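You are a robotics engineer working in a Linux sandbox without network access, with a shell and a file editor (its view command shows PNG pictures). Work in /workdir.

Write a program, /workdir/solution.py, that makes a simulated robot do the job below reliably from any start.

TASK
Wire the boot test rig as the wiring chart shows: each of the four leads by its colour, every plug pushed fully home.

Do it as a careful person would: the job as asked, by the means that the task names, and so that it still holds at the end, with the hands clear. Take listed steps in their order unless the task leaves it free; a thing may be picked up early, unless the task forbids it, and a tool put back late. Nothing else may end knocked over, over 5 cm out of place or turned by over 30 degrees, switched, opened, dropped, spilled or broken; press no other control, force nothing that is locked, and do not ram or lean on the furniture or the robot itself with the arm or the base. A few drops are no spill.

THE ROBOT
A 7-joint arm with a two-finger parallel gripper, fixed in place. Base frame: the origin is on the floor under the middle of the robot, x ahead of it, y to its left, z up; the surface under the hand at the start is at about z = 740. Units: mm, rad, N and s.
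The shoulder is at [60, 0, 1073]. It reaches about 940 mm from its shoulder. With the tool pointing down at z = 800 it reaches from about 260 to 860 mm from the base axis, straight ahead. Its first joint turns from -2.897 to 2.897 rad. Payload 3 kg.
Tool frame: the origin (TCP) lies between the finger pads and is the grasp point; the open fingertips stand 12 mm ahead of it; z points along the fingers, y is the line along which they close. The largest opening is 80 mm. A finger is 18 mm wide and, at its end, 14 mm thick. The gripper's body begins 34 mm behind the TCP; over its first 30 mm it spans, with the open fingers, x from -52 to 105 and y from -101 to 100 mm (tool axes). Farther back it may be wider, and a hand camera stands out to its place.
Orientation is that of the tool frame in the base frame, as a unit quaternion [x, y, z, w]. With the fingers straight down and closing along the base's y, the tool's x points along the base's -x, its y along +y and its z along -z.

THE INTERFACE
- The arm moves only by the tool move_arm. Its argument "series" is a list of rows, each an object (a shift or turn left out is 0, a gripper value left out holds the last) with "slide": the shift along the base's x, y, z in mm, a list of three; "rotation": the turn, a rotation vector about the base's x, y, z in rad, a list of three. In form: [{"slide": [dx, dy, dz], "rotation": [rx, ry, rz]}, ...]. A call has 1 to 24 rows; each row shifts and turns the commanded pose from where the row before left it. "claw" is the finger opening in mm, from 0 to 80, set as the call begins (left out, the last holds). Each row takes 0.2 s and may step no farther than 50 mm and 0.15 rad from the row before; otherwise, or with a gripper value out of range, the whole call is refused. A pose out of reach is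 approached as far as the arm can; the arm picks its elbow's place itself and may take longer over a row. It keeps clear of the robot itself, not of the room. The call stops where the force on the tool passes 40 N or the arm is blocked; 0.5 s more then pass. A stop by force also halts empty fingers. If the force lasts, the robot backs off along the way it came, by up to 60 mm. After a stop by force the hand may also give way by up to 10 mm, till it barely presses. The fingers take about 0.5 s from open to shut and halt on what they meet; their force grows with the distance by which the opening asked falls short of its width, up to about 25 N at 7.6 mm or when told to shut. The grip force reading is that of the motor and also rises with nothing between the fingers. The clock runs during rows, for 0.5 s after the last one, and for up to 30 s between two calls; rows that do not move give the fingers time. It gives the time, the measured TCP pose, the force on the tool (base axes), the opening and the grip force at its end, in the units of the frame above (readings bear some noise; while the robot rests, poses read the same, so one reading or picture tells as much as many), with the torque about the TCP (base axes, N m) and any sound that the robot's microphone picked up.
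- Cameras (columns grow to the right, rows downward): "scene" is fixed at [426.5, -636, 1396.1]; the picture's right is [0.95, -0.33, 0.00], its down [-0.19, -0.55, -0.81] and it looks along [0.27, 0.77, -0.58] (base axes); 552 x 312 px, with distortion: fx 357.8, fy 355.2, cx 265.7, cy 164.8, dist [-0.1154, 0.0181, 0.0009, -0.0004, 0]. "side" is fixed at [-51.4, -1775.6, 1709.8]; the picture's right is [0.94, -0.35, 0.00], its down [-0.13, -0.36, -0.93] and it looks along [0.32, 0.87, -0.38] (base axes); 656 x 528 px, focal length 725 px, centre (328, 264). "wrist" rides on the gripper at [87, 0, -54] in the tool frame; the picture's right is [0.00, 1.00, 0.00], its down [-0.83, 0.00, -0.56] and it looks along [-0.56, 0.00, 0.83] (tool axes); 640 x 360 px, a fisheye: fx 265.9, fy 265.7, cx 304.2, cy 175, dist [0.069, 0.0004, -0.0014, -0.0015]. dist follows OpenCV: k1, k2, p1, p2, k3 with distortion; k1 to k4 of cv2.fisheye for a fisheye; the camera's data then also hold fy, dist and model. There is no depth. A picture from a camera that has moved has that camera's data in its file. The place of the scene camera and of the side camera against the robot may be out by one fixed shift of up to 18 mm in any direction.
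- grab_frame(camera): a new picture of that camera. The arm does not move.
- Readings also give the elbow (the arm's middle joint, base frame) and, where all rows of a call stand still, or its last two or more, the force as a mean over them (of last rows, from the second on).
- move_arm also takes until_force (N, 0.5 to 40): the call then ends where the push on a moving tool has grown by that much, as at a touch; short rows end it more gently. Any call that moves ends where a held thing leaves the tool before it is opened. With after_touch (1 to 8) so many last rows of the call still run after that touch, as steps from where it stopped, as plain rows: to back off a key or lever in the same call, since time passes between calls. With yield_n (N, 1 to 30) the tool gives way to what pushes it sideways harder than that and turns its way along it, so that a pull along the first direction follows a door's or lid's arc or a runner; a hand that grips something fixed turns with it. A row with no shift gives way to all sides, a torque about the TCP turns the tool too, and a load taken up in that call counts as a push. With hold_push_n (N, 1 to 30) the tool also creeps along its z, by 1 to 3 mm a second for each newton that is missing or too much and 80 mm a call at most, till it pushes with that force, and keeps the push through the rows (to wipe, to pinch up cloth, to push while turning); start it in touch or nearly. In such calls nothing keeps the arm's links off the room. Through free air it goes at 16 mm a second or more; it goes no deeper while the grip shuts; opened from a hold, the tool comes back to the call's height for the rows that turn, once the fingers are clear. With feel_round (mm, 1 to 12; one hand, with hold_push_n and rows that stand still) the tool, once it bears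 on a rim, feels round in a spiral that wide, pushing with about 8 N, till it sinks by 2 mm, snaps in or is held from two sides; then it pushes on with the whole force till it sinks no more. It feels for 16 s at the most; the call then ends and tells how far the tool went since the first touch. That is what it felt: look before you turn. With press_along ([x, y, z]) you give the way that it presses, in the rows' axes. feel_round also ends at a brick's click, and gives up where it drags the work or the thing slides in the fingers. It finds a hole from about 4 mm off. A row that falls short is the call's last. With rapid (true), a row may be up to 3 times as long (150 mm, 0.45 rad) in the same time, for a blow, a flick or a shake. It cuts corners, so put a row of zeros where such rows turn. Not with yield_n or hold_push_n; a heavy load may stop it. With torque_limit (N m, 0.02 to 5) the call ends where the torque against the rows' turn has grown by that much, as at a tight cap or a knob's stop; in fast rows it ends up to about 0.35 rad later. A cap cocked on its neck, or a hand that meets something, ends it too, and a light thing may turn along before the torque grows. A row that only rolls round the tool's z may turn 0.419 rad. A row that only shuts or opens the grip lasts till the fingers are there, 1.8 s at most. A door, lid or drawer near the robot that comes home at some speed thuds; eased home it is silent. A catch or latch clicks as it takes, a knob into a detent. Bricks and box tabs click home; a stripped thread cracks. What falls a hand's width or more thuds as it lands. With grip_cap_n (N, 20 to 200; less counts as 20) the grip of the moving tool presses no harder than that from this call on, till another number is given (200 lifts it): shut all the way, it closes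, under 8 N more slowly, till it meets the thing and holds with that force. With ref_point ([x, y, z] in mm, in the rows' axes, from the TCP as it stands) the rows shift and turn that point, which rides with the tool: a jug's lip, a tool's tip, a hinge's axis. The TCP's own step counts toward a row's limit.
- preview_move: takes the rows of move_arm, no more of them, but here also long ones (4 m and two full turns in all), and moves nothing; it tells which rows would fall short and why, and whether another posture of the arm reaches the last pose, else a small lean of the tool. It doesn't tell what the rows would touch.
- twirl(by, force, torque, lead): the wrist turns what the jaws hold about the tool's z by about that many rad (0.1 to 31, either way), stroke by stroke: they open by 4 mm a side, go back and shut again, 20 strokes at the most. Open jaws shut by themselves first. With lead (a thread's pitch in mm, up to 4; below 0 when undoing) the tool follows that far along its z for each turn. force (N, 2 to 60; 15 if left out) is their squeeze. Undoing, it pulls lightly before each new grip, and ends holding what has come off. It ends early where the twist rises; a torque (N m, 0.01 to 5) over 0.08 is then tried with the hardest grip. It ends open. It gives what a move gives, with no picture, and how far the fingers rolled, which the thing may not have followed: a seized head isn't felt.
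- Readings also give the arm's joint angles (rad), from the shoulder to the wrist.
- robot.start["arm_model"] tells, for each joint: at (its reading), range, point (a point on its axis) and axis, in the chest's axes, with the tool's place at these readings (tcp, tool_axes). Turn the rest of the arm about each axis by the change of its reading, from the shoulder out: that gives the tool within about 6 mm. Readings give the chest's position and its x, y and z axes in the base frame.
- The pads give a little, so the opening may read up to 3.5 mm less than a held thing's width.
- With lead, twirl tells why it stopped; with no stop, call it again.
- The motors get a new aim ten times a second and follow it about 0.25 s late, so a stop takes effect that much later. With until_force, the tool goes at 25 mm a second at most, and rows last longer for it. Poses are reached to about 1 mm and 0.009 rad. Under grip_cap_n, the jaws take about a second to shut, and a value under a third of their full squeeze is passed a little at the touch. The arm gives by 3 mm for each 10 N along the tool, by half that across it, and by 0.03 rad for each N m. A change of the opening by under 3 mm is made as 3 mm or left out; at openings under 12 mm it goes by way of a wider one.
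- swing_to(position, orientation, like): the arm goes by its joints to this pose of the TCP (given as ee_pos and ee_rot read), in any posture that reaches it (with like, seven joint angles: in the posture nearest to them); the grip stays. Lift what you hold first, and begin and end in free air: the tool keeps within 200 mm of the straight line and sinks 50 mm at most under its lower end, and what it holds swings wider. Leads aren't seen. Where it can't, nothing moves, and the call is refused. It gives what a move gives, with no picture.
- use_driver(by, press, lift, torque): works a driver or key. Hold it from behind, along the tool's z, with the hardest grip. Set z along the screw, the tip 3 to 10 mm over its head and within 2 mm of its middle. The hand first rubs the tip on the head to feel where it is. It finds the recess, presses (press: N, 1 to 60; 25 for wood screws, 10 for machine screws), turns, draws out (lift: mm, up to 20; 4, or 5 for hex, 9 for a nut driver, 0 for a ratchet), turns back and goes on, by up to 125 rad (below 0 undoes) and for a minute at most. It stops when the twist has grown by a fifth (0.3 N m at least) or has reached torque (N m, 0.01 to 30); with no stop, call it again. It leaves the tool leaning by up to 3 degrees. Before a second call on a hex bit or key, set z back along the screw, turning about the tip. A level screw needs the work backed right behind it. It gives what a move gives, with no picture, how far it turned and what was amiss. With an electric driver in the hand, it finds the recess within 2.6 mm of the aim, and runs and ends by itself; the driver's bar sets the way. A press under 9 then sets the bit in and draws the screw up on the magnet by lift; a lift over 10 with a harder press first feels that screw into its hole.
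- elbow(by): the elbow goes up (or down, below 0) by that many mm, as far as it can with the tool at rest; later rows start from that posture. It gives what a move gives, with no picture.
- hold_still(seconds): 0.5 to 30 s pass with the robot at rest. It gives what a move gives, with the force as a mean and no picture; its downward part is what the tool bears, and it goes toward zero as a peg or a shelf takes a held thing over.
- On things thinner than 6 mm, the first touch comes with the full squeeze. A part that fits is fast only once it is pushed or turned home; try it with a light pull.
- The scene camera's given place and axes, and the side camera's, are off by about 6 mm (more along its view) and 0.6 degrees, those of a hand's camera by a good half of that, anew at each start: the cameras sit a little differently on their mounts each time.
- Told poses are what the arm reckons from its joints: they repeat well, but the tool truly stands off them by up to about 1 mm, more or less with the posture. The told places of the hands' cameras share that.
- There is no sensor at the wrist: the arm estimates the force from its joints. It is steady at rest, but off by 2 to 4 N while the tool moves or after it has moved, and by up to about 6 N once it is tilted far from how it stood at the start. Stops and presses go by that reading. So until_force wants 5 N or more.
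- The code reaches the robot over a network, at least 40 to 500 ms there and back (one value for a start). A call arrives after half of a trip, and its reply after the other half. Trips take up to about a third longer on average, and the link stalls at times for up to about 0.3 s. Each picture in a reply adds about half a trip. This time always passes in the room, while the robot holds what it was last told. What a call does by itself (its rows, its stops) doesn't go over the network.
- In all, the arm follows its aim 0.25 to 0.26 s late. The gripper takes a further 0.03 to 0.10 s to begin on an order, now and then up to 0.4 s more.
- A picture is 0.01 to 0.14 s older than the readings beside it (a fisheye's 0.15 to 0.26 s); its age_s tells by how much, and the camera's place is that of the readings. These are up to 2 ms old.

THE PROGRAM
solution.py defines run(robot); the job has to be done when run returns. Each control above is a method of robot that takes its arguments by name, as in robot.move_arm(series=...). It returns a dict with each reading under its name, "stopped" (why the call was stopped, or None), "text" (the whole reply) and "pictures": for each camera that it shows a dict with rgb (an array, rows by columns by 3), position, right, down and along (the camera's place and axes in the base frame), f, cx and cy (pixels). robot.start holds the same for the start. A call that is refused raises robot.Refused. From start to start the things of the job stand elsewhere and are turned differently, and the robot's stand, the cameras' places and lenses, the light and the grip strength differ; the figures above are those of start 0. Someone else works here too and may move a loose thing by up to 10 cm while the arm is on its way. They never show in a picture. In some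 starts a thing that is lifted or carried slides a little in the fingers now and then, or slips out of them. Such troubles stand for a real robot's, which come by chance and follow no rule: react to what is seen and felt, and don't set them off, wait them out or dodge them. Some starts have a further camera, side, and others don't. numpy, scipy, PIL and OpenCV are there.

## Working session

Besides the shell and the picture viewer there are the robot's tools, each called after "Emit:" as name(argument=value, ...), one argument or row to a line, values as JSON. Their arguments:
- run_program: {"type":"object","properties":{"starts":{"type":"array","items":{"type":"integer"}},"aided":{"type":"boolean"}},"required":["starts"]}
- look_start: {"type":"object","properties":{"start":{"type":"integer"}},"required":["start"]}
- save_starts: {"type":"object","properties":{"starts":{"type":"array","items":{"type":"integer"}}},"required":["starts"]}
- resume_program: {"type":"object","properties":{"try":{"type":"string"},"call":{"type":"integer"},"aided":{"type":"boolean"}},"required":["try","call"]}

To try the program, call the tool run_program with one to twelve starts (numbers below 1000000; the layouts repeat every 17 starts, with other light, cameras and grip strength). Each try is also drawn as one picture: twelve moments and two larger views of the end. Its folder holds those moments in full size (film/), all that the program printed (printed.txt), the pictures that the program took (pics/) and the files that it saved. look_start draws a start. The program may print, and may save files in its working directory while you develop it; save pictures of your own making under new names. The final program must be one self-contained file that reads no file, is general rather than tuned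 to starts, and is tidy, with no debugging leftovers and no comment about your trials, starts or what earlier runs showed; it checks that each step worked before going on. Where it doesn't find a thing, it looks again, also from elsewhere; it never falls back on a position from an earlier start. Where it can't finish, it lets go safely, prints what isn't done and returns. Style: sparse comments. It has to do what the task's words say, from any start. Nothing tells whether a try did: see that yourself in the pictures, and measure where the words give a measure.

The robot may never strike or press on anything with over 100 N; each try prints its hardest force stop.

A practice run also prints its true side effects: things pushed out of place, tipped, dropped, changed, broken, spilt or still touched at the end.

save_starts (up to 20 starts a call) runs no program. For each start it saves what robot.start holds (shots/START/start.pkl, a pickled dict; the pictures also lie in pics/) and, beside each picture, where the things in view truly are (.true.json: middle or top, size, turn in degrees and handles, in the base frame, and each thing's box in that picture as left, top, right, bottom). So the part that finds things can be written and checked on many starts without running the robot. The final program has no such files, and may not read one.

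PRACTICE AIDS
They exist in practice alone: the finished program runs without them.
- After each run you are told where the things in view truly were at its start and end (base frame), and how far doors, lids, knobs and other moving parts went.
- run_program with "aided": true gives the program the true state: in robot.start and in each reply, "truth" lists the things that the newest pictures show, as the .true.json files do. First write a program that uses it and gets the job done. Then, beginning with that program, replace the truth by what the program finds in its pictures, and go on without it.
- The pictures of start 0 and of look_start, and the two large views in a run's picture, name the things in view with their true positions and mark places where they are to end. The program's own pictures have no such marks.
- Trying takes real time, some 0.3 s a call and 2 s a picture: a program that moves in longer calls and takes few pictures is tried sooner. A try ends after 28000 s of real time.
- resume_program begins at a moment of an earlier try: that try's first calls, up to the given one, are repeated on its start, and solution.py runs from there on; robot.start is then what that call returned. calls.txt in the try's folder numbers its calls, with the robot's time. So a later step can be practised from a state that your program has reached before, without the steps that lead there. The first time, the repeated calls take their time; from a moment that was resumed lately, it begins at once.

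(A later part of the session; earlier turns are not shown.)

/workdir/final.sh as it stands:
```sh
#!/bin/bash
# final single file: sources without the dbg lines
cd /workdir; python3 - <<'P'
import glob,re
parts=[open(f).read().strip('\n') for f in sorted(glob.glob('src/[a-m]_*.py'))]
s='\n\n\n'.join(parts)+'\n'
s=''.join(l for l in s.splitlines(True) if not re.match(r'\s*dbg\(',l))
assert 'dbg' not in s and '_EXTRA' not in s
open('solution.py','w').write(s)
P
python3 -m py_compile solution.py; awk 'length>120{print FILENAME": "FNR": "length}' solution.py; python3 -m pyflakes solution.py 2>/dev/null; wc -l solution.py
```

Emit:
run_program(
  starts=[850464,1703,324595,489220,72641,278065],
)

```text
start 850464: the program ran to its end; ended at 575 s after 253 calls; force stops 0; side effects: none; picture: runs/033_start850464/film.png
truly, at the start (base frame, mm): red lead middle [558.0, 274.0, 744.0]; red plug middle [641.0, 355.0, 747.0], turned -80.0 degrees; red plug middle [664.0, 227.0, 747.0], turned -80.0 degrees; black lead middle [600.0, 478.0, 744.0]; black plug middle [680.0, 552.0, 747.0], turned -78.0 degrees; black plug middle [703.0, 445.0, 747.0], turned -78.0 degrees; yellow lead middle [462.0, -46.0, 744.0]; yellow plug middle [561.0, 32.0, 748.0], turned -86.0 degrees; yellow plug middle [562.0, -118.0, 747.0], turned -88.0 degrees; white lead middle [543.0, 34.0, 744.0]; white plug middle [607.0, 162.0, 746.0], turned -71.0 degrees; white plug middle [672.0, -28.0, 746.0], turned -71.0 degrees
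truly, at the end (base frame, mm): red lead middle [629.0, 370.0, 767.0]; red plug middle [717.0, 460.0, 784.0], turned -90.0 degrees; red plug middle [717.0, 277.0, 784.0], turned -91.0 degrees; black lead middle [627.0, 300.0, 768.0]; black plug middle [717.0, 370.0, 784.0], turned -90.0 degrees; black plug middle [717.0, 229.0, 784.0], turned -90.0 degrees; yellow lead middle [627.0, 82.0, 763.0]; yellow plug middle [717.0, 181.0, 784.0], turned -90.0 degrees; yellow plug middle [717.0, -17.0, 784.0], turned -90.0 degrees; white lead middle [626.0, -2.0, 767.0]; white plug middle [715.0, 133.0, 784.0], turned -90.0 degrees; white plug middle [715.0, -135.0, 784.0], turned -90.0 degrees; heat tape roll middle [965.0, 670.0, 750.0], turned -90.0 degrees
All four leads are wired.

start 1703: the program ran to its end; ended at 540 s after 280 calls; force stops 0; side effects: none; picture: runs/033_start1703/film.png
truly, at the start (base frame, mm): red lead middle [560.0, 259.0, 746.0]; red plug middle [644.0, 337.0, 747.0], turned -81.0 degrees; red plug middle [667.0, 205.0, 747.0], turned -88.0 degrees; black lead middle [599.0, 508.0, 744.0]; black plug middle [681.0, 579.0, 746.0], turned -80.0 degrees; black plug middle [701.0, 470.0, 747.0], turned -80.0 degrees; yellow lead middle [576.0, -190.0, 744.0]; yellow plug middle [672.0, -112.0, 747.0], turned -88.0 degrees; yellow plug middle [677.0, -262.0, 747.0], turned -88.0 degrees; white lead middle [501.0, 228.0, 743.0]; white plug middle [625.0, 296.0, 746.0], turned -106.0 degrees; white plug middle [572.0, 103.0, 746.0], turned -105.0 degrees
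truly, at the end (base frame, mm): red lead middle [628.0, 369.0, 769.0]; red plug middle [717.0, 460.0, 784.0], turned -90.0 degrees; red plug middle [717.0, 277.0, 784.0], turned -90.0 degrees; black lead middle [627.0, 300.0, 770.0]; black plug middle [717.0, 370.0, 784.0], turned -91.0 degrees; black plug middle [717.0, 229.0, 784.0], turned -90.0 degrees; yellow lead middle [626.0, 82.0, 766.0]; yellow plug middle [717.0, 181.0, 784.0], turned -90.0 degrees; yellow plug middle [717.0, -17.0, 784.0], turned -90.0 degrees; white lead middle [628.0, -1.0, 764.0]; white plug middle [715.0, 133.0, 784.0], turned -90.0 degrees; white plug middle [715.0, -135.0, 784.0], turned -90.0 degrees; heat tape roll middle [965.0, 670.0, 750.0], turned -90.0 degrees
Trying again: the black plug did not go into supply -.
All four leads are wired.

start 324595: the program ran to its end; ended at 496 s after 246 calls; force stops 0; side effects: none; picture: runs/033_start324595/film.png
truly, at the start (base frame, mm): red lead middle [588.0, 240.0, 744.0]; red plug middle [685.0, 304.0, 747.0], turned -91.0 degrees; red plug middle [684.0, 174.0, 747.0], turned -91.0 degrees; black lead middle [537.0, 376.0, 744.0]; black plug middle [608.0, 459.0, 747.0], turned -71.0 degrees; black plug middle [643.0, 354.0, 747.0], turned -71.0 degrees; yellow lead middle [501.0, -109.0, 743.0]; yellow plug middle [625.0, -104.0, 747.0], turned -125.0 degrees; yellow plug middle [538.0, -227.0, 747.0], turned -125.0 degrees; white lead middle [521.0, 178.0, 744.0]; white plug middle [647.0, 244.0, 747.0], turned -106.0 degrees; white plug middle [590.0, 53.0, 746.0], turned -107.0 degrees
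truly, at the end (base frame, mm): red lead middle [628.0, 320.0, 768.0]; red plug middle [717.0, 410.0, 784.0], turned -91.0 degrees; red plug middle [717.0, 227.0, 784.0], turned -91.0 degrees; black lead middle [627.0, 250.0, 769.0]; black plug middle [717.0, 320.0, 784.0], turned -90.0 degrees; black plug middle [717.0, 179.0, 784.0], turned -90.0 degrees; yellow lead middle [626.0, 32.0, 766.0]; yellow plug middle [717.0, 131.0, 784.0], turned -90.0 degrees; yellow plug middle [717.0, -67.0, 784.0], turned -90.0 degrees; white lead middle [628.0, -50.0, 763.0]; white plug middle [715.0, 83.0, 784.0], turned -90.0 degrees; white plug middle [715.0, -185.0, 784.0], turned -90.0 degrees; heat tape roll middle [965.0, 620.0, 750.0], turned -90.0 degrees
All four leads are wired.

start 489220: the program ran to its end; ended at 558 s after 283 calls; force stops 0; side effects: none; picture: runs/033_start489220/film.png
truly, at the start (base frame, mm): red lead middle [509.0, 209.0, 745.0]; red plug middle [600.0, 281.0, 747.0], turned -86.0 degrees; red plug middle [610.0, 152.0, 748.0], turned -86.0 degrees; black lead middle [512.0, 496.0, 744.0]; black plug middle [621.0, 503.0, 747.0], turned -117.0 degrees; black plug middle [571.0, 405.0, 747.0], turned -117.0 degrees; yellow lead middle [550.0, -142.0, 744.0]; yellow plug middle [663.0, -92.0, 747.0], turned -103.0 degrees; yellow plug middle [628.0, -238.0, 747.0], turned -103.0 degrees; white lead middle [553.0, 129.0, 744.0]; white plug middle [684.0, 186.0, 746.0], turned -111.0 degrees; white plug middle [612.0, -1.0, 746.0], turned -111.0 degrees
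truly, at the end (base frame, mm): red lead middle [629.0, 369.0, 767.0]; red plug middle [717.0, 460.0, 784.0], turned -90.0 degrees; red plug middle [717.0, 277.0, 784.0], turned -90.0 degrees; black lead middle [628.0, 300.0, 768.0]; black plug middle [717.0, 370.0, 784.0], turned -91.0 degrees; black plug middle [717.0, 229.0, 784.0], turned -90.0 degrees; yellow lead middle [626.0, 82.0, 767.0]; yellow plug middle [717.0, 181.0, 784.0], turned -90.0 degrees; yellow plug middle [717.0, -17.0, 784.0], turned -90.0 degrees; white lead middle [628.0, -2.0, 764.0]; white plug middle [715.0, 133.0, 784.0], turned -90.0 degrees; white plug middle [715.0, -135.0, 784.0], turned -90.0 degrees; heat tape roll middle [965.0, 670.0, 750.0], turned -90.0 degrees
All four leads are wired.

start 72641: the program ran to its end; ended at 732 s after 406 calls; force stops 0; side effects: none; picture: runs/033_start72641/film.png
truly, at the start (base frame, mm): red lead middle [618.0, 177.0, 744.0]; red plug middle [727.0, 216.0, 747.0], turned -104.0 degrees; red plug middle [695.0, 90.0, 747.0], turned -104.0 degrees; black lead middle [644.0, 306.0, 744.0]; black plug middle [720.0, 383.0, 747.0], turned -75.0 degrees; black plug middle [748.0, 277.0, 747.0], turned -75.0 degrees; yellow lead middle [708.0, -152.0, 744.0]; yellow plug middle [838.0, -121.0, 747.0], turned -119.0 degrees; yellow plug middle [765.0, -249.0, 747.0], turned -119.0 degrees; white lead middle [570.0, 2.0, 744.0]; white plug middle [619.0, 135.0, 747.0], turned -65.0 degrees; white plug middle [705.0, -45.0, 746.0], turned -65.0 degrees
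truly, at the end (base frame, mm): red lead middle [678.0, 318.0, 769.0]; red plug middle [767.0, 410.0, 783.0], turned -91.0 degrees; red plug middle [767.0, 227.0, 784.0], turned -91.0 degrees; black lead middle [678.0, 250.0, 767.0]; black plug middle [767.0, 320.0, 784.0], turned -90.0 degrees; black plug middle [767.0, 179.0, 784.0], turned -90.0 degrees; yellow lead middle [677.0, 18.0, 765.0]; yellow plug middle [767.0, 131.0, 784.0], turned -90.0 degrees; yellow plug middle [768.0, -67.0, 784.0], turned -90.0 degrees; white lead middle [678.0, -51.0, 763.0]; white plug middle [765.0, 83.0, 783.0], turned -90.0 degrees; white plug middle [765.0, -185.0, 784.0], turned -90.0 degrees; heat tape roll middle [1015.0, 620.0, 750.0], turned -90.0 degrees
Trying again: the fingers did not get down to the table.
Trying again: the fingers did not get down to the table.
All four leads are wired.

start 278065: the program ran to its end; ended at 480 s after 261 calls; force stops 0; side effects: none; picture: runs/033_start278065/film.png
truly, at the start (base frame, mm): red lead middle [639.0, 185.0, 744.0]; red plug middle [734.0, 252.0, 747.0], turned -88.0 degrees; red plug middle [737.0, 122.0, 747.0], turned -88.0 degrees; black lead middle [519.0, 321.0, 743.0]; black plug middle [602.0, 391.0, 747.0], turned -80.0 degrees; black plug middle [621.0, 283.0, 747.0], turned -80.0 degrees; yellow lead middle [586.0, -175.0, 744.0]; yellow plug middle [675.0, -87.0, 747.0], turned -82.0 degrees; yellow plug middle [694.0, -236.0, 747.0], turned -82.0 degrees; white lead middle [540.0, 136.0, 744.0]; white plug middle [644.0, 238.0, 747.0], turned -87.0 degrees; white plug middle [639.0, 33.0, 746.0], turned -91.0 degrees
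truly, at the end (base frame, mm): red lead middle [678.0, 319.0, 768.0]; red plug middle [767.0, 410.0, 784.0], turned -90.0 degrees; red plug middle [767.0, 227.0, 784.0], turned -90.0 degrees; black lead middle [677.0, 250.0, 769.0]; black plug middle [767.0, 320.0, 784.0], turned -90.0 degrees; black plug middle [767.0, 179.0, 783.0], turned -90.0 degrees; yellow lead middle [676.0, 32.0, 765.0]; yellow plug middle [767.0, 131.0, 784.0], turned -90.0 degrees; yellow plug middle [767.0, -67.0, 784.0], turned -90.0 degrees; white lead middle [678.0, -51.0, 762.0]; white plug middle [765.0, 83.0, 784.0], turned -90.0 degrees; white plug middle [765.0, -185.0, 784.0], turned -90.0 degrees; heat tape roll middle [1015.0, 620.0, 750.0], turned -90.0 degrees
All four leads are wired.
```

```bash
cd /workdir && for d in runs/033_*; do echo "== ${d##*start} pops $(grep -c 'pop' $d/out.txt) thud $(grep -c 'thud' $d/out.txt) shifts $(grep -c 'SHIFT\|FEED' $d/out.txt) pulls $(grep -c PULL $d/out.txt)"; done; grep -v '^      \|^   touch \|^real\|GAP\|HOME\|INSERT.*True' runs/033_start72641/out.txt | sed 's/, 0\.[0-9]*)/)/g; s/  */ /g' | cut -c1-170 | grep -v '^ TOW' | head -44; echo; grep -v '^      \|^   touch \|^real\|GAP\|HOME' runs/033_start1703/out.txt | grep -B4 -A5 'TROUBLE' | cut -c1-90
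```

```text
== 1703 pops 0 thud 0 shifts 2 pulls 3
== 278065 pops 0 thud 0 shifts 2 pulls 3
== 324595 pops 0 thud 0 shifts 2 pulls 3
== 489220 pops 0 thud 0 shifts 5 pulls 3
== 72641 pops 0 thud 0 shifts 6 pulls 5
== 850464 pops 0 thud 0 shifts 1 pulls 4
RIG None
STATE t 50.1 0 {'r': ([(-54, 62, -13), (-85, -65, -15)], 364, True), 'b': ([(-62, 228, 14), (-34, 122, 14)], 348, True), 'y': ([(-13, -403, -28)], 330, False), 'w': ([(-1
 PULL red 149.44
STATE t 108.4 0 {'r': ([(-237, 4, -20), (-213, 115, -26)], 358, True), 'b': ([(-62, 228, 15), (-34, 121, 13)], 348, True), 'y': ([(-15, -405, -30)], 330, False), 'w': ([(
 PULL yellow 206.62
STATE t 139.9 0 {'r': ([(-236, 4, -20), (-213, 114, -27)], 358, True), 'b': ([(-61, 228, 16), (-34, 121, 13)], 348, True), 'y': ([(-216, -381, -16), (-148, -269, -23)], 3
 TAKE white [ -74.19 -197.94] 12.58 0.9 to dock USB
STATE t 165.0 1 {'w': ([(-280, -33, 111)], 412, True)}
 SHIFT white [-165. -75.] 60.0
STATE t 185.7 1 {'w': ([(-166, -79, 59)], 450, True)}
 TAKE white [-166. -80.04] 57.14 0.88 to boot USB
STATE t 219.1 2 {'r': ([(-216, 111, 24), (-205, -15, 26)], 358, True), 'b': ([(-61, 228, 15), (-34, 121, 13)], 346, True), 'y': ([(-147, -269, -22), (-216, -381, -16)], 3
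 PULL black 167.61
STATE t 247.7 2 {'r': ([(-353, 64, 55), (-205, -14, 34)], 360, True), 'b': ([(-199, 88, 16), (-225, 181, 14)], 346, True), 'y': ([(-216, -381, -16), (-147, -269, -22)], 3
 SHIFT red [-210. 150.] 25.48
STATE t 286.2 2 {'r': ([(-210, 150, 25), (-202, -13, 6)], 362, True), 'b': ([(-49, 157, 10), (-99, 252, 7)], 346, True), 'y': ([(-218, -380, -15), (-149, -270, -23)], 384
 PULL black 153.44
STATE t 312.6 2 {'r': ([(-209, 149, 23), (-199, -14, 3)], 364, True), 'b': ([(-260, 204, 27), (-211, 118, 28)], 344, True), 'y': ([(-147, -269, -22), (-216, -381, -16)], 
 TROUBLE the fingers did not get down to the table
STATE t 331.5 2 {'r': ([(-209, 149, 23), (-200, -14, 4)], 364, True), 'b': ([(-260, 205, 27), (-211, 118, 28)], 344, True), 'y': ([(-148, -271, -22), (-217, -382, -17)], 
 TROUBLE the fingers did not get down to the table
STATE t 352.1 2 {'r': ([(-209, 149, 23), (-199, -14, 3)], 366, True), 'b': ([(-260, 205, 27), (-211, 118, 27)], 346, True), 'y': ([(-147, -269, -23), (-216, -381, -16)], 
 SHIFT black [-195. 90.] -12.7
STATE t 377.3 2 {'r': ([(-209, 150, 23), (-199, -13, 5)], 366, True), 'b': ([(-197, 92, 1), (-258, 210, 13)], 346, True), 'y': ([(-148, -269, -22), (-216, -381, -16)], 38
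 TAKE black [-258.12 211.75] 11.72 0.79 to supply -
STATE t 405.6 3 {'b': ([(-194, 62, -56)], 348, True)}
 TAKE black [-193.14 63.75] -54.87 0.85 to boot IN-
STATE t 434.9 4 {'r': ([(-206, 150, 22), (-199, -13, 4)], 366, True), 'y': ([(-147, -269, -22), (-216, -381, -16)], 388, True)}
 TAKE red [-200.44 -11.94] 5.99 0.88 to boot IN+
STATE t 461.8 5 {'r': ([(-206, 171, 66)], 362, True)}
 SHIFT red [-180. 195.] 42.32
STATE t 479.9 5 {'r': ([(-202, 204, 70)], 366, True)}
 SHIFT red [-165. 210.] 41.53
STATE t 499.4 5 {'r': ([(-197, 214, 83)], 368, True)}
 TAKE red [-196.14 214. ] 82.01 0.89 to supply +
 INSERT red supply + False [10.54 -0.37 -0.07]
 FEEL red supply + rock_into True [13.74 0.13 -0.47]
STATE t 533.0 6 {'y': ([(-217, -381, -16), (-148, -269, -22)], 388, True)}
 PULL yellow 55.0
STATE t 551.8 6 {'y': ([(-257, -375, -2), (-202, -273, -12)], 388, True)}
 TAKE yellow [-203.63 -273.61] -12.86 0.79 to boot SENSE
STATE t 578.3 7 {'y': ([(-230, -275, -95)], 304, True)}
 SHIFT yellow [-150. -240.] -60.0
STATE t 600.8 7 {'y': ([(-150, -241, -62)], 392, True)}

   TAKE black [-162.62  181.18] 61.72 0.95 to supply -
   INSERT black supply - False [-1.68  1.26 -0.33]
   FEEL black supply - feel_for False [ 4.02  0.15 -6.43]
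   FEEL black supply - rock_into False [ 5.22  0.45 -7.63]
   TROUBLE the black plug did not go into supply -
STATE t 413.1 5 {'b': ([(-179, 156, 65, 0.88)], 348, True)}
   TAKE black [-178.62  155.75] 64.3 0.9 to supply -
   INSERT black supply - True [13.52 -0.16  0.37]
STATE t 444.3 6 {'y': ([(-197, -454, 5, 0.68), (-200, -331, -2, 0.65)], 390, True)}
   TAKE yellow [-201.75 -331.38] -3.44 0.87 to boot SENSE
```

```bash
cd /workdir && ./final.sh && grep -n 'dbg\|_EXTRA\|FAULT\|open(\|pickle\|truth' solution.py | grep -v with_open; sed -n '/def draw_out/,/def free_places/p;/def plug_in/,/def wire_end/p;/    def step/,/def pulls/p' solution.py; grep -c '^\s*#' solution.py; python3 -c "
import random
random.seed(77123)
r=[9,0,15,5,1,3,4,6,8,12,13,7]
print([17*random.randrange(2000,58000)+k for k in r])"
```

```text
1237 solution.py
    def draw_out(self, lead):
        """Draws a last loose end that has slid in under a wired loop back out along the table."""
        loops = [colour for colour in self.with_open(0) if overlap(colour, lead.line[0]) > 0]
        under = max((i for colour in loops for i in np.flatnonzero(lead.hidden_by(colour)[:90])), default=None)
        if under is None:
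            return False
        crossing = lead.line[under]
        for grip in self.cable_grips(lead, range(under + 10, min(under + 60, len(lead.line) - 5), 3)):
            slack = np.linalg.norm(grip.xy - crossing)
            ways = itertools.product(np.arange(25, 2 * under + 55, 10), np.radians(np.arange(-70, 71, 10)))
            for by, yaw in sorted(ways, key=lambda way: 70 * abs(way[1]) - way[0]):
                goal = crossing - (slack + by) * heading(yaw)[:2]
                if self.try_tow(lead, grip, goal, wrap(yaw - grip.yaw - np.pi), 3):
                    return True
        return False

    def free_places(self, lead, plug, socket):
    def plug_in(self, lead, plug, socket):
        hand, lean = self.hand, lean_for(socket)
        top = TopView(hand.rig, plug.at - 75, plug.at + 75, 0.5).add(hand.look_at(plug.at, 165))
        found = [p for p in top.plugs(lead.colour) if np.linalg.norm(p.at - plug.at) < 18]
        if not found or abs(wrap(found[0].yaw - plug.yaw)) > 0.5:
            raise Trouble(f"the {lead.colour} plug is no longer where it was seen")
        if not self.can_take(top, top.filled(CHART), found[0], socket):
            return self.shift_plug(lead, plug, socket)
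        floors = top.floor(grip_spot(found[0]), found[0].yaw, PLUGS[lead.colour].width / 2 + 17)
        hand.take(found[0], lean, floors.max())
        self.expected[lead.colour] = (self.expected[lead.colour] + [-150, SOCKETS[socket][1]]) / 2
        try:
            # A tip that lies under the edge of a loop is drawn clear before it is lifted.
            if 0 < (back := self.under_loops(plug.at + 26 * heading(plug.yaw)[:2])) < 45:
                hand.arm.shift(3 * UP - back * hand.ahead, step=15)
            # From far to one side it goes sideways first, or its mate would be dragged in under a loop.
            aside = plug.at[1] - SOCKETS[socket][1]
            if abs(aside) > 320 and len(lead.plugs) == 2 and self.with_open(0):
                hand.travel((min(hand.at[0], PARKED - 40), SOCKETS[socket][1] + 80 * np.sign(aside), 72), 0.0, lean, 72)
            hand.insert(lead.colour, socket)
        except Trouble:
            if hand.arm.opening > 1:
                hand.lay(next(self.free_places(lead, plug, socket), plug), lean)
            raise
        self.idle = 0

    def wire_end(self, lead):
    def step(self):
        self.idle += 1
        self.observe(self.with_open(1) or self.with_open(2))
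        if not self.leads:
            raise Trouble("no loose lead is seen")
        lead = self.next_lead()
        if (self.idle < 6 or self.idle % 3 == 0) and any(self.pull_back(*pull) for pull in self.pulls(lead)):
            return
        if not lead.plugs:
            raise Trouble(f"no plug of the {lead.colour} lead is seen")
        if not (self.anchor(lead.colour) is not None and self.idle < 6 and self.draw_out(lead)):
            self.wire_end(lead)

    def pulls(self, lead):
26
[830918, 474572, 152913, 975652, 152916, 184623, 538717, 509615, 194998, 269989, 391761, 649968]
```

Emit:
run_program(
  starts=[830918,474572,152913,975652,152916,184623,538717,509615,194998,269989,391761,649968],
)

```text
start 830918: the program ran to its end; ended at 802 s after 443 calls; force stops 0; side effects: none; picture: runs/034_start830918/film.png
truly, at the start (base frame, mm): red lead middle [592.0, 199.0, 745.0]; red plug middle [670.0, 285.0, 747.0], turned -76.0 degrees; red plug middle [701.0, 159.0, 747.0], turned -76.0 degrees; black lead middle [554.0, 491.0, 744.0]; black plug middle [634.0, 565.0, 747.0], turned -77.0 degrees; black plug middle [658.0, 457.0, 747.0], turned -77.0 degrees; yellow lead middle [668.0, -203.0, 744.0]; yellow plug middle [706.0, -85.0, 747.0], turned -55.0 degrees; yellow plug middle [792.0, -208.0, 747.0], turned -55.0 degrees; white lead middle [528.0, 132.0, 744.0]; white plug middle [626.0, 235.0, 746.0], turned -88.0 degrees; white plug middle [633.0, 35.0, 746.0], turned -88.0 degrees
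truly, at the end (base frame, mm): red lead middle [629.0, 420.0, 767.0]; red plug middle [717.0, 510.0, 784.0], turned -91.0 degrees; red plug middle [717.0, 327.0, 783.0], turned -91.0 degrees; black lead middle [627.0, 350.0, 768.0]; black plug middle [717.0, 420.0, 784.0], turned -91.0 degrees; black plug middle [717.0, 279.0, 784.0], turned -90.0 degrees; yellow lead middle [626.0, 126.0, 766.0]; yellow plug middle [717.0, 231.0, 784.0], turned -90.0 degrees; yellow plug middle [717.0, 33.0, 784.0], turned -90.0 degrees; white lead middle [629.0, 49.0, 761.0]; white plug middle [715.0, 183.0, 783.0], turned -90.0 degrees; white plug middle [715.0, -85.0, 784.0], turned -90.0 degrees; heat tape roll middle [965.0, 720.0, 750.0], turned -90.0 degrees
Trying again: the lead was missed.
All four leads are wired.

start 474572: the program ran to its end; ended at 580 s after 318 calls; force stops 0; side effects: none; picture: runs/034_start474572/film.png
truly, at the start (base frame, mm): red lead middle [618.0, 177.0, 744.0]; red plug middle [727.0, 216.0, 747.0], turned -104.0 degrees; red plug middle [695.0, 90.0, 747.0], turned -104.0 degrees; black lead middle [644.0, 306.0, 744.0]; black plug middle [720.0, 383.0, 747.0], turned -75.0 degrees; black plug middle [748.0, 277.0, 747.0], turned -75.0 degrees; yellow lead middle [708.0, -152.0, 744.0]; yellow plug middle [765.0, -249.0, 747.0], turned -119.0 degrees; white lead middle [570.0, 2.0, 744.0]; white plug middle [619.0, 135.0, 747.0], turned -65.0 degrees; white plug middle [705.0, -45.0, 746.0], turned -65.0 degrees
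truly, at the end (base frame, mm): red lead middle [678.0, 320.0, 770.0]; red plug middle [767.0, 410.0, 784.0], turned -91.0 degrees; red plug middle [767.0, 227.0, 784.0], turned -90.0 degrees; black lead middle [678.0, 250.0, 767.0]; black plug middle [767.0, 320.0, 784.0], turned -90.0 degrees; black plug middle [767.0, 179.0, 784.0], turned -90.0 degrees; yellow lead middle [677.0, 18.0, 764.0]; yellow plug middle [767.0, 131.0, 784.0], turned -90.0 degrees; yellow plug middle [767.0, -67.0, 784.0], turned -90.0 degrees; white lead middle [676.0, -51.0, 768.0]; white plug middle [765.0, 83.0, 784.0], turned -90.0 degrees; white plug middle [765.0, -185.0, 784.0], turned -90.0 degrees; heat tape roll middle [1015.0, 620.0, 750.0], turned -90.0 degrees
All four leads are wired.

start 152913: the program ran to its end; ended at 504 s after 287 calls; force stops 0; side effects: none; picture: runs/034_start152913/film.png
truly, at the start (base frame, mm): red lead middle [591.0, 230.0, 744.0]; red plug middle [686.0, 296.0, 747.0], turned -89.0 degrees; red plug middle [688.0, 166.0, 747.0], turned -89.0 degrees; black lead middle [552.0, 462.0, 744.0]; black plug middle [619.0, 548.0, 747.0], turned -68.0 degrees; black plug middle [659.0, 446.0, 747.0], turned -68.0 degrees; yellow lead middle [625.0, -180.0, 744.0]; yellow plug middle [665.0, -63.0, 747.0], turned -56.0 degrees; yellow plug middle [749.0, -187.0, 747.0], turned -56.0 degrees; white lead middle [511.0, 259.0, 743.0]; white plug middle [620.0, 350.0, 746.0], turned -94.0 degrees; white plug middle [604.0, 151.0, 746.0], turned -94.0 degrees
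truly, at the end (base frame, mm): red lead middle [628.0, 420.0, 768.0]; red plug middle [717.0, 510.0, 784.0], turned -91.0 degrees; red plug middle [717.0, 327.0, 784.0], turned -90.0 degrees; black lead middle [627.0, 350.0, 769.0]; black plug middle [717.0, 420.0, 784.0], turned -91.0 degrees; black plug middle [717.0, 279.0, 784.0], turned -90.0 degrees; yellow lead middle [626.0, 132.0, 767.0]; yellow plug middle [717.0, 231.0, 784.0], turned -90.0 degrees; yellow plug middle [717.0, 33.0, 784.0], turned -90.0 degrees; white lead middle [628.0, 49.0, 764.0]; white plug middle [715.0, 183.0, 784.0], turned -90.0 degrees; white plug middle [715.0, -85.0, 784.0], turned -90.0 degrees; heat tape roll middle [965.0, 720.0, 750.0], turned -90.0 degrees
Trying again: a move was stopped or fell short.
All four leads are wired.

start 975652: the program ran to its end; ended at 526 s after 264 calls; force stops 0; side effects: none; picture: runs/034_start975652/film.png
truly, at the start (base frame, mm): red lead middle [558.0, 274.0, 744.0]; red plug middle [641.0, 355.0, 747.0], turned -80.0 degrees; red plug middle [664.0, 227.0, 747.0], turned -80.0 degrees; black lead middle [600.0, 478.0, 744.0]; black plug middle [680.0, 552.0, 747.0], turned -78.0 degrees; black plug middle [703.0, 445.0, 747.0], turned -78.0 degrees; yellow lead middle [462.0, -46.0, 744.0]; yellow plug middle [561.0, 32.0, 748.0], turned -86.0 degrees; yellow plug middle [562.0, -118.0, 747.0], turned -88.0 degrees; white lead middle [543.0, 34.0, 744.0]; white plug middle [607.0, 162.0, 746.0], turned -71.0 degrees; white plug middle [672.0, -28.0, 746.0], turned -71.0 degrees
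truly, at the end (base frame, mm): red lead middle [628.0, 370.0, 768.0]; red plug middle [717.0, 460.0, 784.0], turned -91.0 degrees; red plug middle [717.0, 277.0, 784.0], turned -90.0 degrees; black lead middle [627.0, 300.0, 769.0]; black plug middle [717.0, 370.0, 784.0], turned -91.0 degrees; black plug middle [717.0, 229.0, 784.0], turned -90.0 degrees; yellow lead middle [628.0, 82.0, 762.0]; yellow plug middle [717.0, 181.0, 784.0], turned -90.0 degrees; yellow plug middle [717.0, -17.0, 784.0], turned -90.0 degrees; white lead middle [626.0, -1.0, 765.0]; white plug middle [715.0, 133.0, 782.0], turned -90.0 degrees; white plug middle [715.0, -135.0, 784.0], turned -90.0 degrees; heat tape roll middle [965.0, 670.0, 750.0], turned -90.0 degrees
All four leads are wired.

start 152916: the program ran to its end; ended at 478 s after 237 calls; force stops 0; side effects: none; picture: runs/034_start152916/film.png
truly, at the start (base frame, mm): red lead middle [558.0, 347.0, 744.0]; red plug middle [668.0, 384.0, 747.0], turned -106.0 degrees; red plug middle [633.0, 259.0, 747.0], turned -106.0 degrees; black lead middle [524.0, 501.0, 744.0]; black plug middle [622.0, 547.0, 747.0], turned -96.0 degrees; black plug middle [611.0, 437.0, 747.0], turned -96.0 degrees; yellow lead middle [580.0, -28.0, 744.0]; yellow plug middle [661.0, 65.0, 747.0], turned -78.0 degrees; yellow plug middle [693.0, -81.0, 747.0], turned -78.0 degrees; white lead middle [504.0, 236.0, 744.0]; white plug middle [613.0, 327.0, 746.0], turned -95.0 degrees; white plug middle [597.0, 128.0, 746.0], turned -95.0 degrees
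truly, at the end (base frame, mm): red lead middle [628.0, 420.0, 768.0]; red plug middle [717.0, 510.0, 784.0], turned -91.0 degrees; red plug middle [717.0, 327.0, 784.0], turned -90.0 degrees; black lead middle [627.0, 349.0, 770.0]; black plug middle [717.0, 420.0, 784.0], turned -91.0 degrees; black plug middle [717.0, 279.0, 784.0], turned -90.0 degrees; yellow lead middle [626.0, 132.0, 767.0]; yellow plug middle [717.0, 231.0, 784.0], turned -89.0 degrees; yellow plug middle [717.0, 33.0, 784.0], turned -90.0 degrees; white lead middle [628.0, 48.0, 765.0]; white plug middle [715.0, 183.0, 784.0], turned -90.0 degrees; white plug middle [715.0, -85.0, 784.0], turned -90.0 degrees; heat tape roll middle [965.0, 720.0, 750.0], turned -90.0 degrees
All four leads are wired.

start 184623: the program ran to its end; ended at 557 s after 318 calls; force stops 0; side effects: none; picture: runs/034_start184623/film.png
truly, at the start (base frame, mm): red lead middle [560.0, 259.0, 746.0]; red plug middle [644.0, 337.0, 747.0], turned -81.0 degrees; red plug middle [667.0, 205.0, 747.0], turned -88.0 degrees; black lead middle [599.0, 508.0, 744.0]; black plug middle [681.0, 579.0, 746.0], turned -80.0 degrees; black plug middle [701.0, 470.0, 747.0], turned -80.0 degrees; yellow lead middle [576.0, -190.0, 744.0]; yellow plug middle [672.0, -112.0, 747.0], turned -88.0 degrees; yellow plug middle [677.0, -262.0, 747.0], turned -88.0 degrees; white lead middle [501.0, 228.0, 743.0]; white plug middle [625.0, 296.0, 746.0], turned -106.0 degrees; white plug middle [572.0, 103.0, 746.0], turned -105.0 degrees
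truly, at the end (base frame, mm): red lead middle [628.0, 369.0, 768.0]; red plug middle [717.0, 460.0, 784.0], turned -90.0 degrees; red plug middle [717.0, 277.0, 784.0], turned -90.0 degrees; black lead middle [627.0, 300.0, 769.0]; black plug middle [717.0, 370.0, 784.0], turned -90.0 degrees; black plug middle [717.0, 229.0, 784.0], turned -90.0 degrees; yellow lead middle [626.0, 82.0, 766.0]; yellow plug middle [717.0, 181.0, 784.0], turned -90.0 degrees; yellow plug middle [717.0, -17.0, 784.0], turned -90.0 degrees; white lead middle [628.0, -1.0, 762.0]; white plug middle [715.0, 133.0, 783.0], turned -90.0 degrees; white plug middle [715.0, -135.0, 784.0], turned -90.0 degrees; heat tape roll middle [965.0, 670.0, 750.0], turned -90.0 degrees
Trying again: the yellow plug did not go into boot SENSE.
All four leads are wired.

start 538717: the program ran to its end; ended at 574 s after 289 calls; force stops 0; side effects: none; picture: runs/034_start538717/film.png
truly, at the start (base frame, mm): red lead middle [567.0, 255.0, 744.0]; red plug middle [670.0, 310.0, 747.0], turned -96.0 degrees; red plug middle [656.0, 181.0, 747.0], turned -96.0 degrees; black lead middle [574.0, 462.0, 744.0]; black plug middle [683.0, 460.0, 747.0], turned -121.0 degrees; black plug middle [626.0, 366.0, 747.0], turned -121.0 degrees; yellow lead middle [579.0, -2.0, 745.0]; yellow plug middle [641.0, 106.0, 747.0], turned -66.0 degrees; yellow plug middle [699.0, -31.0, 747.0], turned -66.0 degrees; white lead middle [549.0, 123.0, 745.0]; white plug middle [649.0, 226.0, 746.0], turned -88.0 degrees; white plug middle [653.0, 26.0, 746.0], turned -88.0 degrees
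truly, at the end (base frame, mm): red lead middle [628.0, 420.0, 770.0]; red plug middle [717.0, 510.0, 784.0], turned -91.0 degrees; red plug middle [717.0, 327.0, 784.0], turned -91.0 degrees; black lead middle [628.0, 350.0, 768.0]; black plug middle [717.0, 420.0, 784.0], turned -90.0 degrees; black plug middle [717.0, 279.0, 784.0], turned -90.0 degrees; yellow lead middle [627.0, 132.0, 763.0]; yellow plug middle [717.0, 231.0, 784.0], turned -90.0 degrees; yellow plug middle [717.0, 33.0, 784.0], turned -90.0 degrees; white lead middle [626.0, 49.0, 767.0]; white plug middle [715.0, 183.0, 784.0], turned -90.0 degrees; white plug middle [715.0, -85.0, 784.0], turned -90.0 degrees; heat tape roll middle [965.0, 720.0, 750.0], turned -90.0 degrees
All four leads are wired.

start 509615: the program ran to its end; ended at 524 s after 257 calls; force stops 0; side effects: none; picture: runs/034_start509615/film.png
truly, at the start (base frame, mm): red lead middle [584.0, 140.0, 744.0]; red plug middle [691.0, 184.0, 747.0], turned -102.0 degrees; red plug middle [664.0, 57.0, 747.0], turned -102.0 degrees; black lead middle [688.0, 466.0, 744.0]; black plug middle [797.0, 473.0, 747.0], turned -116.0 degrees; black plug middle [748.0, 375.0, 747.0], turned -116.0 degrees; yellow lead middle [621.0, -238.0, 744.0]; yellow plug middle [723.0, -168.0, 747.0], turned -93.0 degrees; yellow plug middle [716.0, -318.0, 747.0], turned -93.0 degrees; white lead middle [545.0, 13.0, 744.0]; white plug middle [594.0, 148.0, 747.0], turned -63.0 degrees; white plug middle [679.0, -31.0, 746.0], turned -64.0 degrees
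truly, at the end (base frame, mm): red lead middle [678.0, 319.0, 767.0]; red plug middle [767.0, 410.0, 784.0], turned -90.0 degrees; red plug middle [767.0, 227.0, 784.0], turned -90.0 degrees; black lead middle [677.0, 250.0, 769.0]; black plug middle [767.0, 320.0, 783.0], turned -91.0 degrees; black plug middle [767.0, 179.0, 784.0], turned -90.0 degrees; yellow lead middle [676.0, 32.0, 766.0]; yellow plug middle [767.0, 131.0, 784.0], turned -90.0 degrees; yellow plug middle [767.0, -67.0, 784.0], turned -90.0 degrees; white lead middle [678.0, -51.0, 764.0]; white plug middle [765.0, 83.0, 784.0], turned -90.0 degrees; white plug middle [765.0, -185.0, 784.0], turned -90.0 degrees; heat tape roll middle [1015.0, 620.0, 750.0], turned -90.0 degrees
All four leads are wired.

start 194998: the program ran to its end; ended at 377 s after 233 calls; force stops 0; side effects: none; picture: runs/034_start194998/film.png
truly, at the start (base frame, mm): red lead middle [544.0, 269.0, 746.0]; red plug middle [656.0, 301.0, 747.0], turned -108.0 degrees; red plug middle [614.0, 172.0, 748.0], turned -111.0 degrees; black lead middle [562.0, 414.0, 744.0]; black plug middle [658.0, 463.0, 747.0], turned -93.0 degrees; black plug middle [652.0, 353.0, 747.0], turned -93.0 degrees; yellow lead middle [545.0, 7.0, 746.0]; yellow plug middle [623.0, 102.0, 747.0], turned -77.0 degrees; yellow plug middle [660.0, -45.0, 747.0], turned -78.0 degrees; white lead middle [563.0, 109.0, 744.0]; white plug middle [635.0, 232.0, 746.0], turned -78.0 degrees; white plug middle [687.0, 37.0, 746.0], turned -75.0 degrees
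truly, at the end (base frame, mm): red lead middle [628.0, 418.0, 767.0]; red plug middle [717.0, 510.0, 784.0], turned -90.0 degrees; red plug middle [717.0, 327.0, 784.0], turned -91.0 degrees; black lead middle [627.0, 350.0, 768.0]; black plug middle [717.0, 420.0, 784.0], turned -91.0 degrees; black plug middle [717.0, 279.0, 784.0], turned -90.0 degrees; yellow lead middle [628.0, 132.0, 762.0]; yellow plug middle [717.0, 231.0, 784.0], turned -90.0 degrees; yellow plug middle [717.0, 33.0, 784.0], turned -90.0 degrees; white lead middle [627.0, 49.0, 766.0]; white plug middle [715.0, 183.0, 784.0], turned -90.0 degrees; white plug middle [715.0, -85.0, 784.0], turned -90.0 degrees; heat tape roll middle [965.0, 720.0, 750.0], turned -90.0 degrees
All four leads are wired.

start 269989: the program ran to its end; ended at 413 s after 233 calls; force stops 0; side effects: none; picture: runs/034_start269989/film.png
truly, at the start (base frame, mm): red lead middle [596.0, 364.0, 745.0]; red plug middle [693.0, 428.0, 747.0], turned -90.0 degrees; red plug middle [691.0, 299.0, 747.0], turned -90.0 degrees; black lead middle [609.0, 402.0, 744.0]; black plug middle [680.0, 483.0, 747.0], turned -71.0 degrees; black plug middle [715.0, 378.0, 747.0], turned -74.0 degrees; yellow lead middle [586.0, -103.0, 744.0]; yellow plug middle [674.0, -16.0, 747.0], turned -83.0 degrees; yellow plug middle [694.0, -165.0, 747.0], turned -83.0 degrees; white lead middle [576.0, 167.0, 744.0]; white plug middle [698.0, 241.0, 746.0], turned -103.0 degrees; white plug middle [651.0, 46.0, 746.0], turned -103.0 degrees
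truly, at the end (base frame, mm): red lead middle [628.0, 419.0, 768.0]; red plug middle [717.0, 510.0, 784.0], turned -91.0 degrees; red plug middle [717.0, 327.0, 784.0], turned -90.0 degrees; black lead middle [627.0, 350.0, 769.0]; black plug middle [717.0, 420.0, 784.0], turned -91.0 degrees; black plug middle [717.0, 279.0, 784.0], turned -90.0 degrees; yellow lead middle [626.0, 132.0, 767.0]; yellow plug middle [717.0, 231.0, 784.0], turned -90.0 degrees; yellow plug middle [717.0, 33.0, 784.0], turned -90.0 degrees; white lead middle [628.0, 49.0, 764.0]; white plug middle [715.0, 183.0, 784.0], turned -90.0 degrees; white plug middle [715.0, -85.0, 784.0], turned -90.0 degrees; heat tape roll middle [965.0, 720.0, 750.0], turned -90.0 degrees
All four leads are wired.

start 391761: the program ran to its end; ended at 614 s after 290 calls; force stops 0; side effects: none; picture: runs/034_start391761/film.png
truly, at the start (base frame, mm): red lead middle [639.0, 185.0, 744.0]; red plug middle [734.0, 252.0, 747.0], turned -88.0 degrees; red plug middle [737.0, 122.0, 747.0], turned -88.0 degrees; black lead middle [519.0, 321.0, 743.0]; black plug middle [602.0, 391.0, 747.0], turned -80.0 degrees; black plug middle [621.0, 283.0, 747.0], turned -80.0 degrees; yellow lead middle [586.0, -175.0, 744.0]; yellow plug middle [675.0, -87.0, 747.0], turned -82.0 degrees; yellow plug middle [694.0, -236.0, 747.0], turned -82.0 degrees; white lead middle [540.0, 136.0, 744.0]; white plug middle [644.0, 238.0, 747.0], turned -87.0 degrees; white plug middle [639.0, 33.0, 746.0], turned -91.0 degrees
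truly, at the end (base frame, mm): red lead middle [678.0, 319.0, 767.0]; red plug middle [767.0, 410.0, 784.0], turned -90.0 degrees; red plug middle [767.0, 227.0, 784.0], turned -90.0 degrees; black lead middle [677.0, 250.0, 769.0]; black plug middle [767.0, 320.0, 784.0], turned -90.0 degrees; black plug middle [767.0, 179.0, 784.0], turned -90.0 degrees; yellow lead middle [676.0, 32.0, 766.0]; yellow plug middle [767.0, 131.0, 784.0], turned -90.0 degrees; yellow plug middle [767.0, -67.0, 784.0], turned -90.0 degrees; white lead middle [678.0, -51.0, 763.0]; white plug middle [765.0, 83.0, 783.0], turned -90.0 degrees; white plug middle [765.0, -185.0, 784.0], turned -90.0 degrees; heat tape roll middle [1015.0, 620.0, 750.0], turned -90.0 degrees
Trying again: the yellow plug did not go into boot SENSE.
All four leads are wired.

start 649968: the program ran to its end; ended at 635 s after 300 calls; force stops 0; side effects: none; picture: runs/034_start649968/film.png
truly, at the start (base frame, mm): red lead middle [572.0, 326.0, 745.0]; red plug middle [673.0, 383.0, 747.0], turned -93.0 degrees; red plug middle [663.0, 254.0, 747.0], turned -95.0 degrees; black lead middle [505.0, 529.0, 744.0]; black plug middle [611.0, 555.0, 747.0], turned -107.0 degrees; black plug middle [579.0, 449.0, 747.0], turned -107.0 degrees; yellow lead middle [582.0, -2.0, 744.0]; yellow plug middle [706.0, -2.0, 747.0], turned -127.0 degrees; yellow plug middle [615.0, -121.0, 747.0], turned -127.0 degrees; white lead middle [580.0, 210.0, 744.0]; white plug middle [672.0, 320.0, 746.0], turned -84.0 degrees; white plug middle [692.0, 121.0, 746.0], turned -84.0 degrees
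truly, at the end (base frame, mm): red lead middle [628.0, 419.0, 768.0]; red plug middle [717.0, 510.0, 784.0], turned -90.0 degrees; red plug middle [717.0, 327.0, 784.0], turned -91.0 degrees; black lead middle [627.0, 350.0, 770.0]; black plug middle [717.0, 420.0, 784.0], turned -91.0 degrees; black plug middle [717.0, 279.0, 784.0], turned -90.0 degrees; yellow lead middle [627.0, 132.0, 764.0]; yellow plug middle [717.0, 231.0, 784.0], turned -90.0 degrees; yellow plug middle [717.0, 33.0, 784.0], turned -90.0 degrees; white lead middle [626.0, 49.0, 768.0]; white plug middle [715.0, 183.0, 784.0], turned -90.0 degrees; white plug middle [715.0, -85.0, 784.0], turned -90.0 degrees; heat tape roll middle [965.0, 720.0, 750.0], turned -90.0 degrees
Trying again: the red plug did not go into boot IN+.
All four leads are wired.
```

```bash
cd /workdir && python3 - <<'P'
import glob,os
from PIL import Image,ImageDraw
d='runs/034_start830918'
calls=[l.split() for l in open(d+'/calls.txt')]
g=[float(c[1]) for c in calls if c[3]=='grab_frame']
pics=sorted(glob.glob(d+'/pics/*wrist*.png'))[1:]
idx=[i for i,t in enumerate(g) if t>330]
sel=[i for k,i in enumerate(idx) if k==0 or g[i]-g[i-1]>9][:20]
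print(len(g),[(i,g[i]) for i in sel])
im=Image.new('RGB',(400*5,225*4))
for k,i in enumerate(sel):
    p=Image.open(pics[i]).convert('RGB').resize((400,225)); ImageDraw.Draw(p).text((5,5),f'{i} {g[i]}',fill='yellow'); im.paste(p,(400*(k%5),225*(k//5)))
im.save('v/y830918.png')
P
```

```text
71 [(40, 344.7), (42, 367.1), (44, 391.4), (45, 409.7), (47, 434.3), (49, 459.0), (50, 477.6), (52, 500.9), (53, 520.0), (55, 543.0), (56, 564.8), (57, 584.2), (59, 610.9), (60, 629.8), (61, 649.7), (63, 678.0), (66, 710.4), (68, 736.5), (69, 759.9), (70, 783.2)]
```

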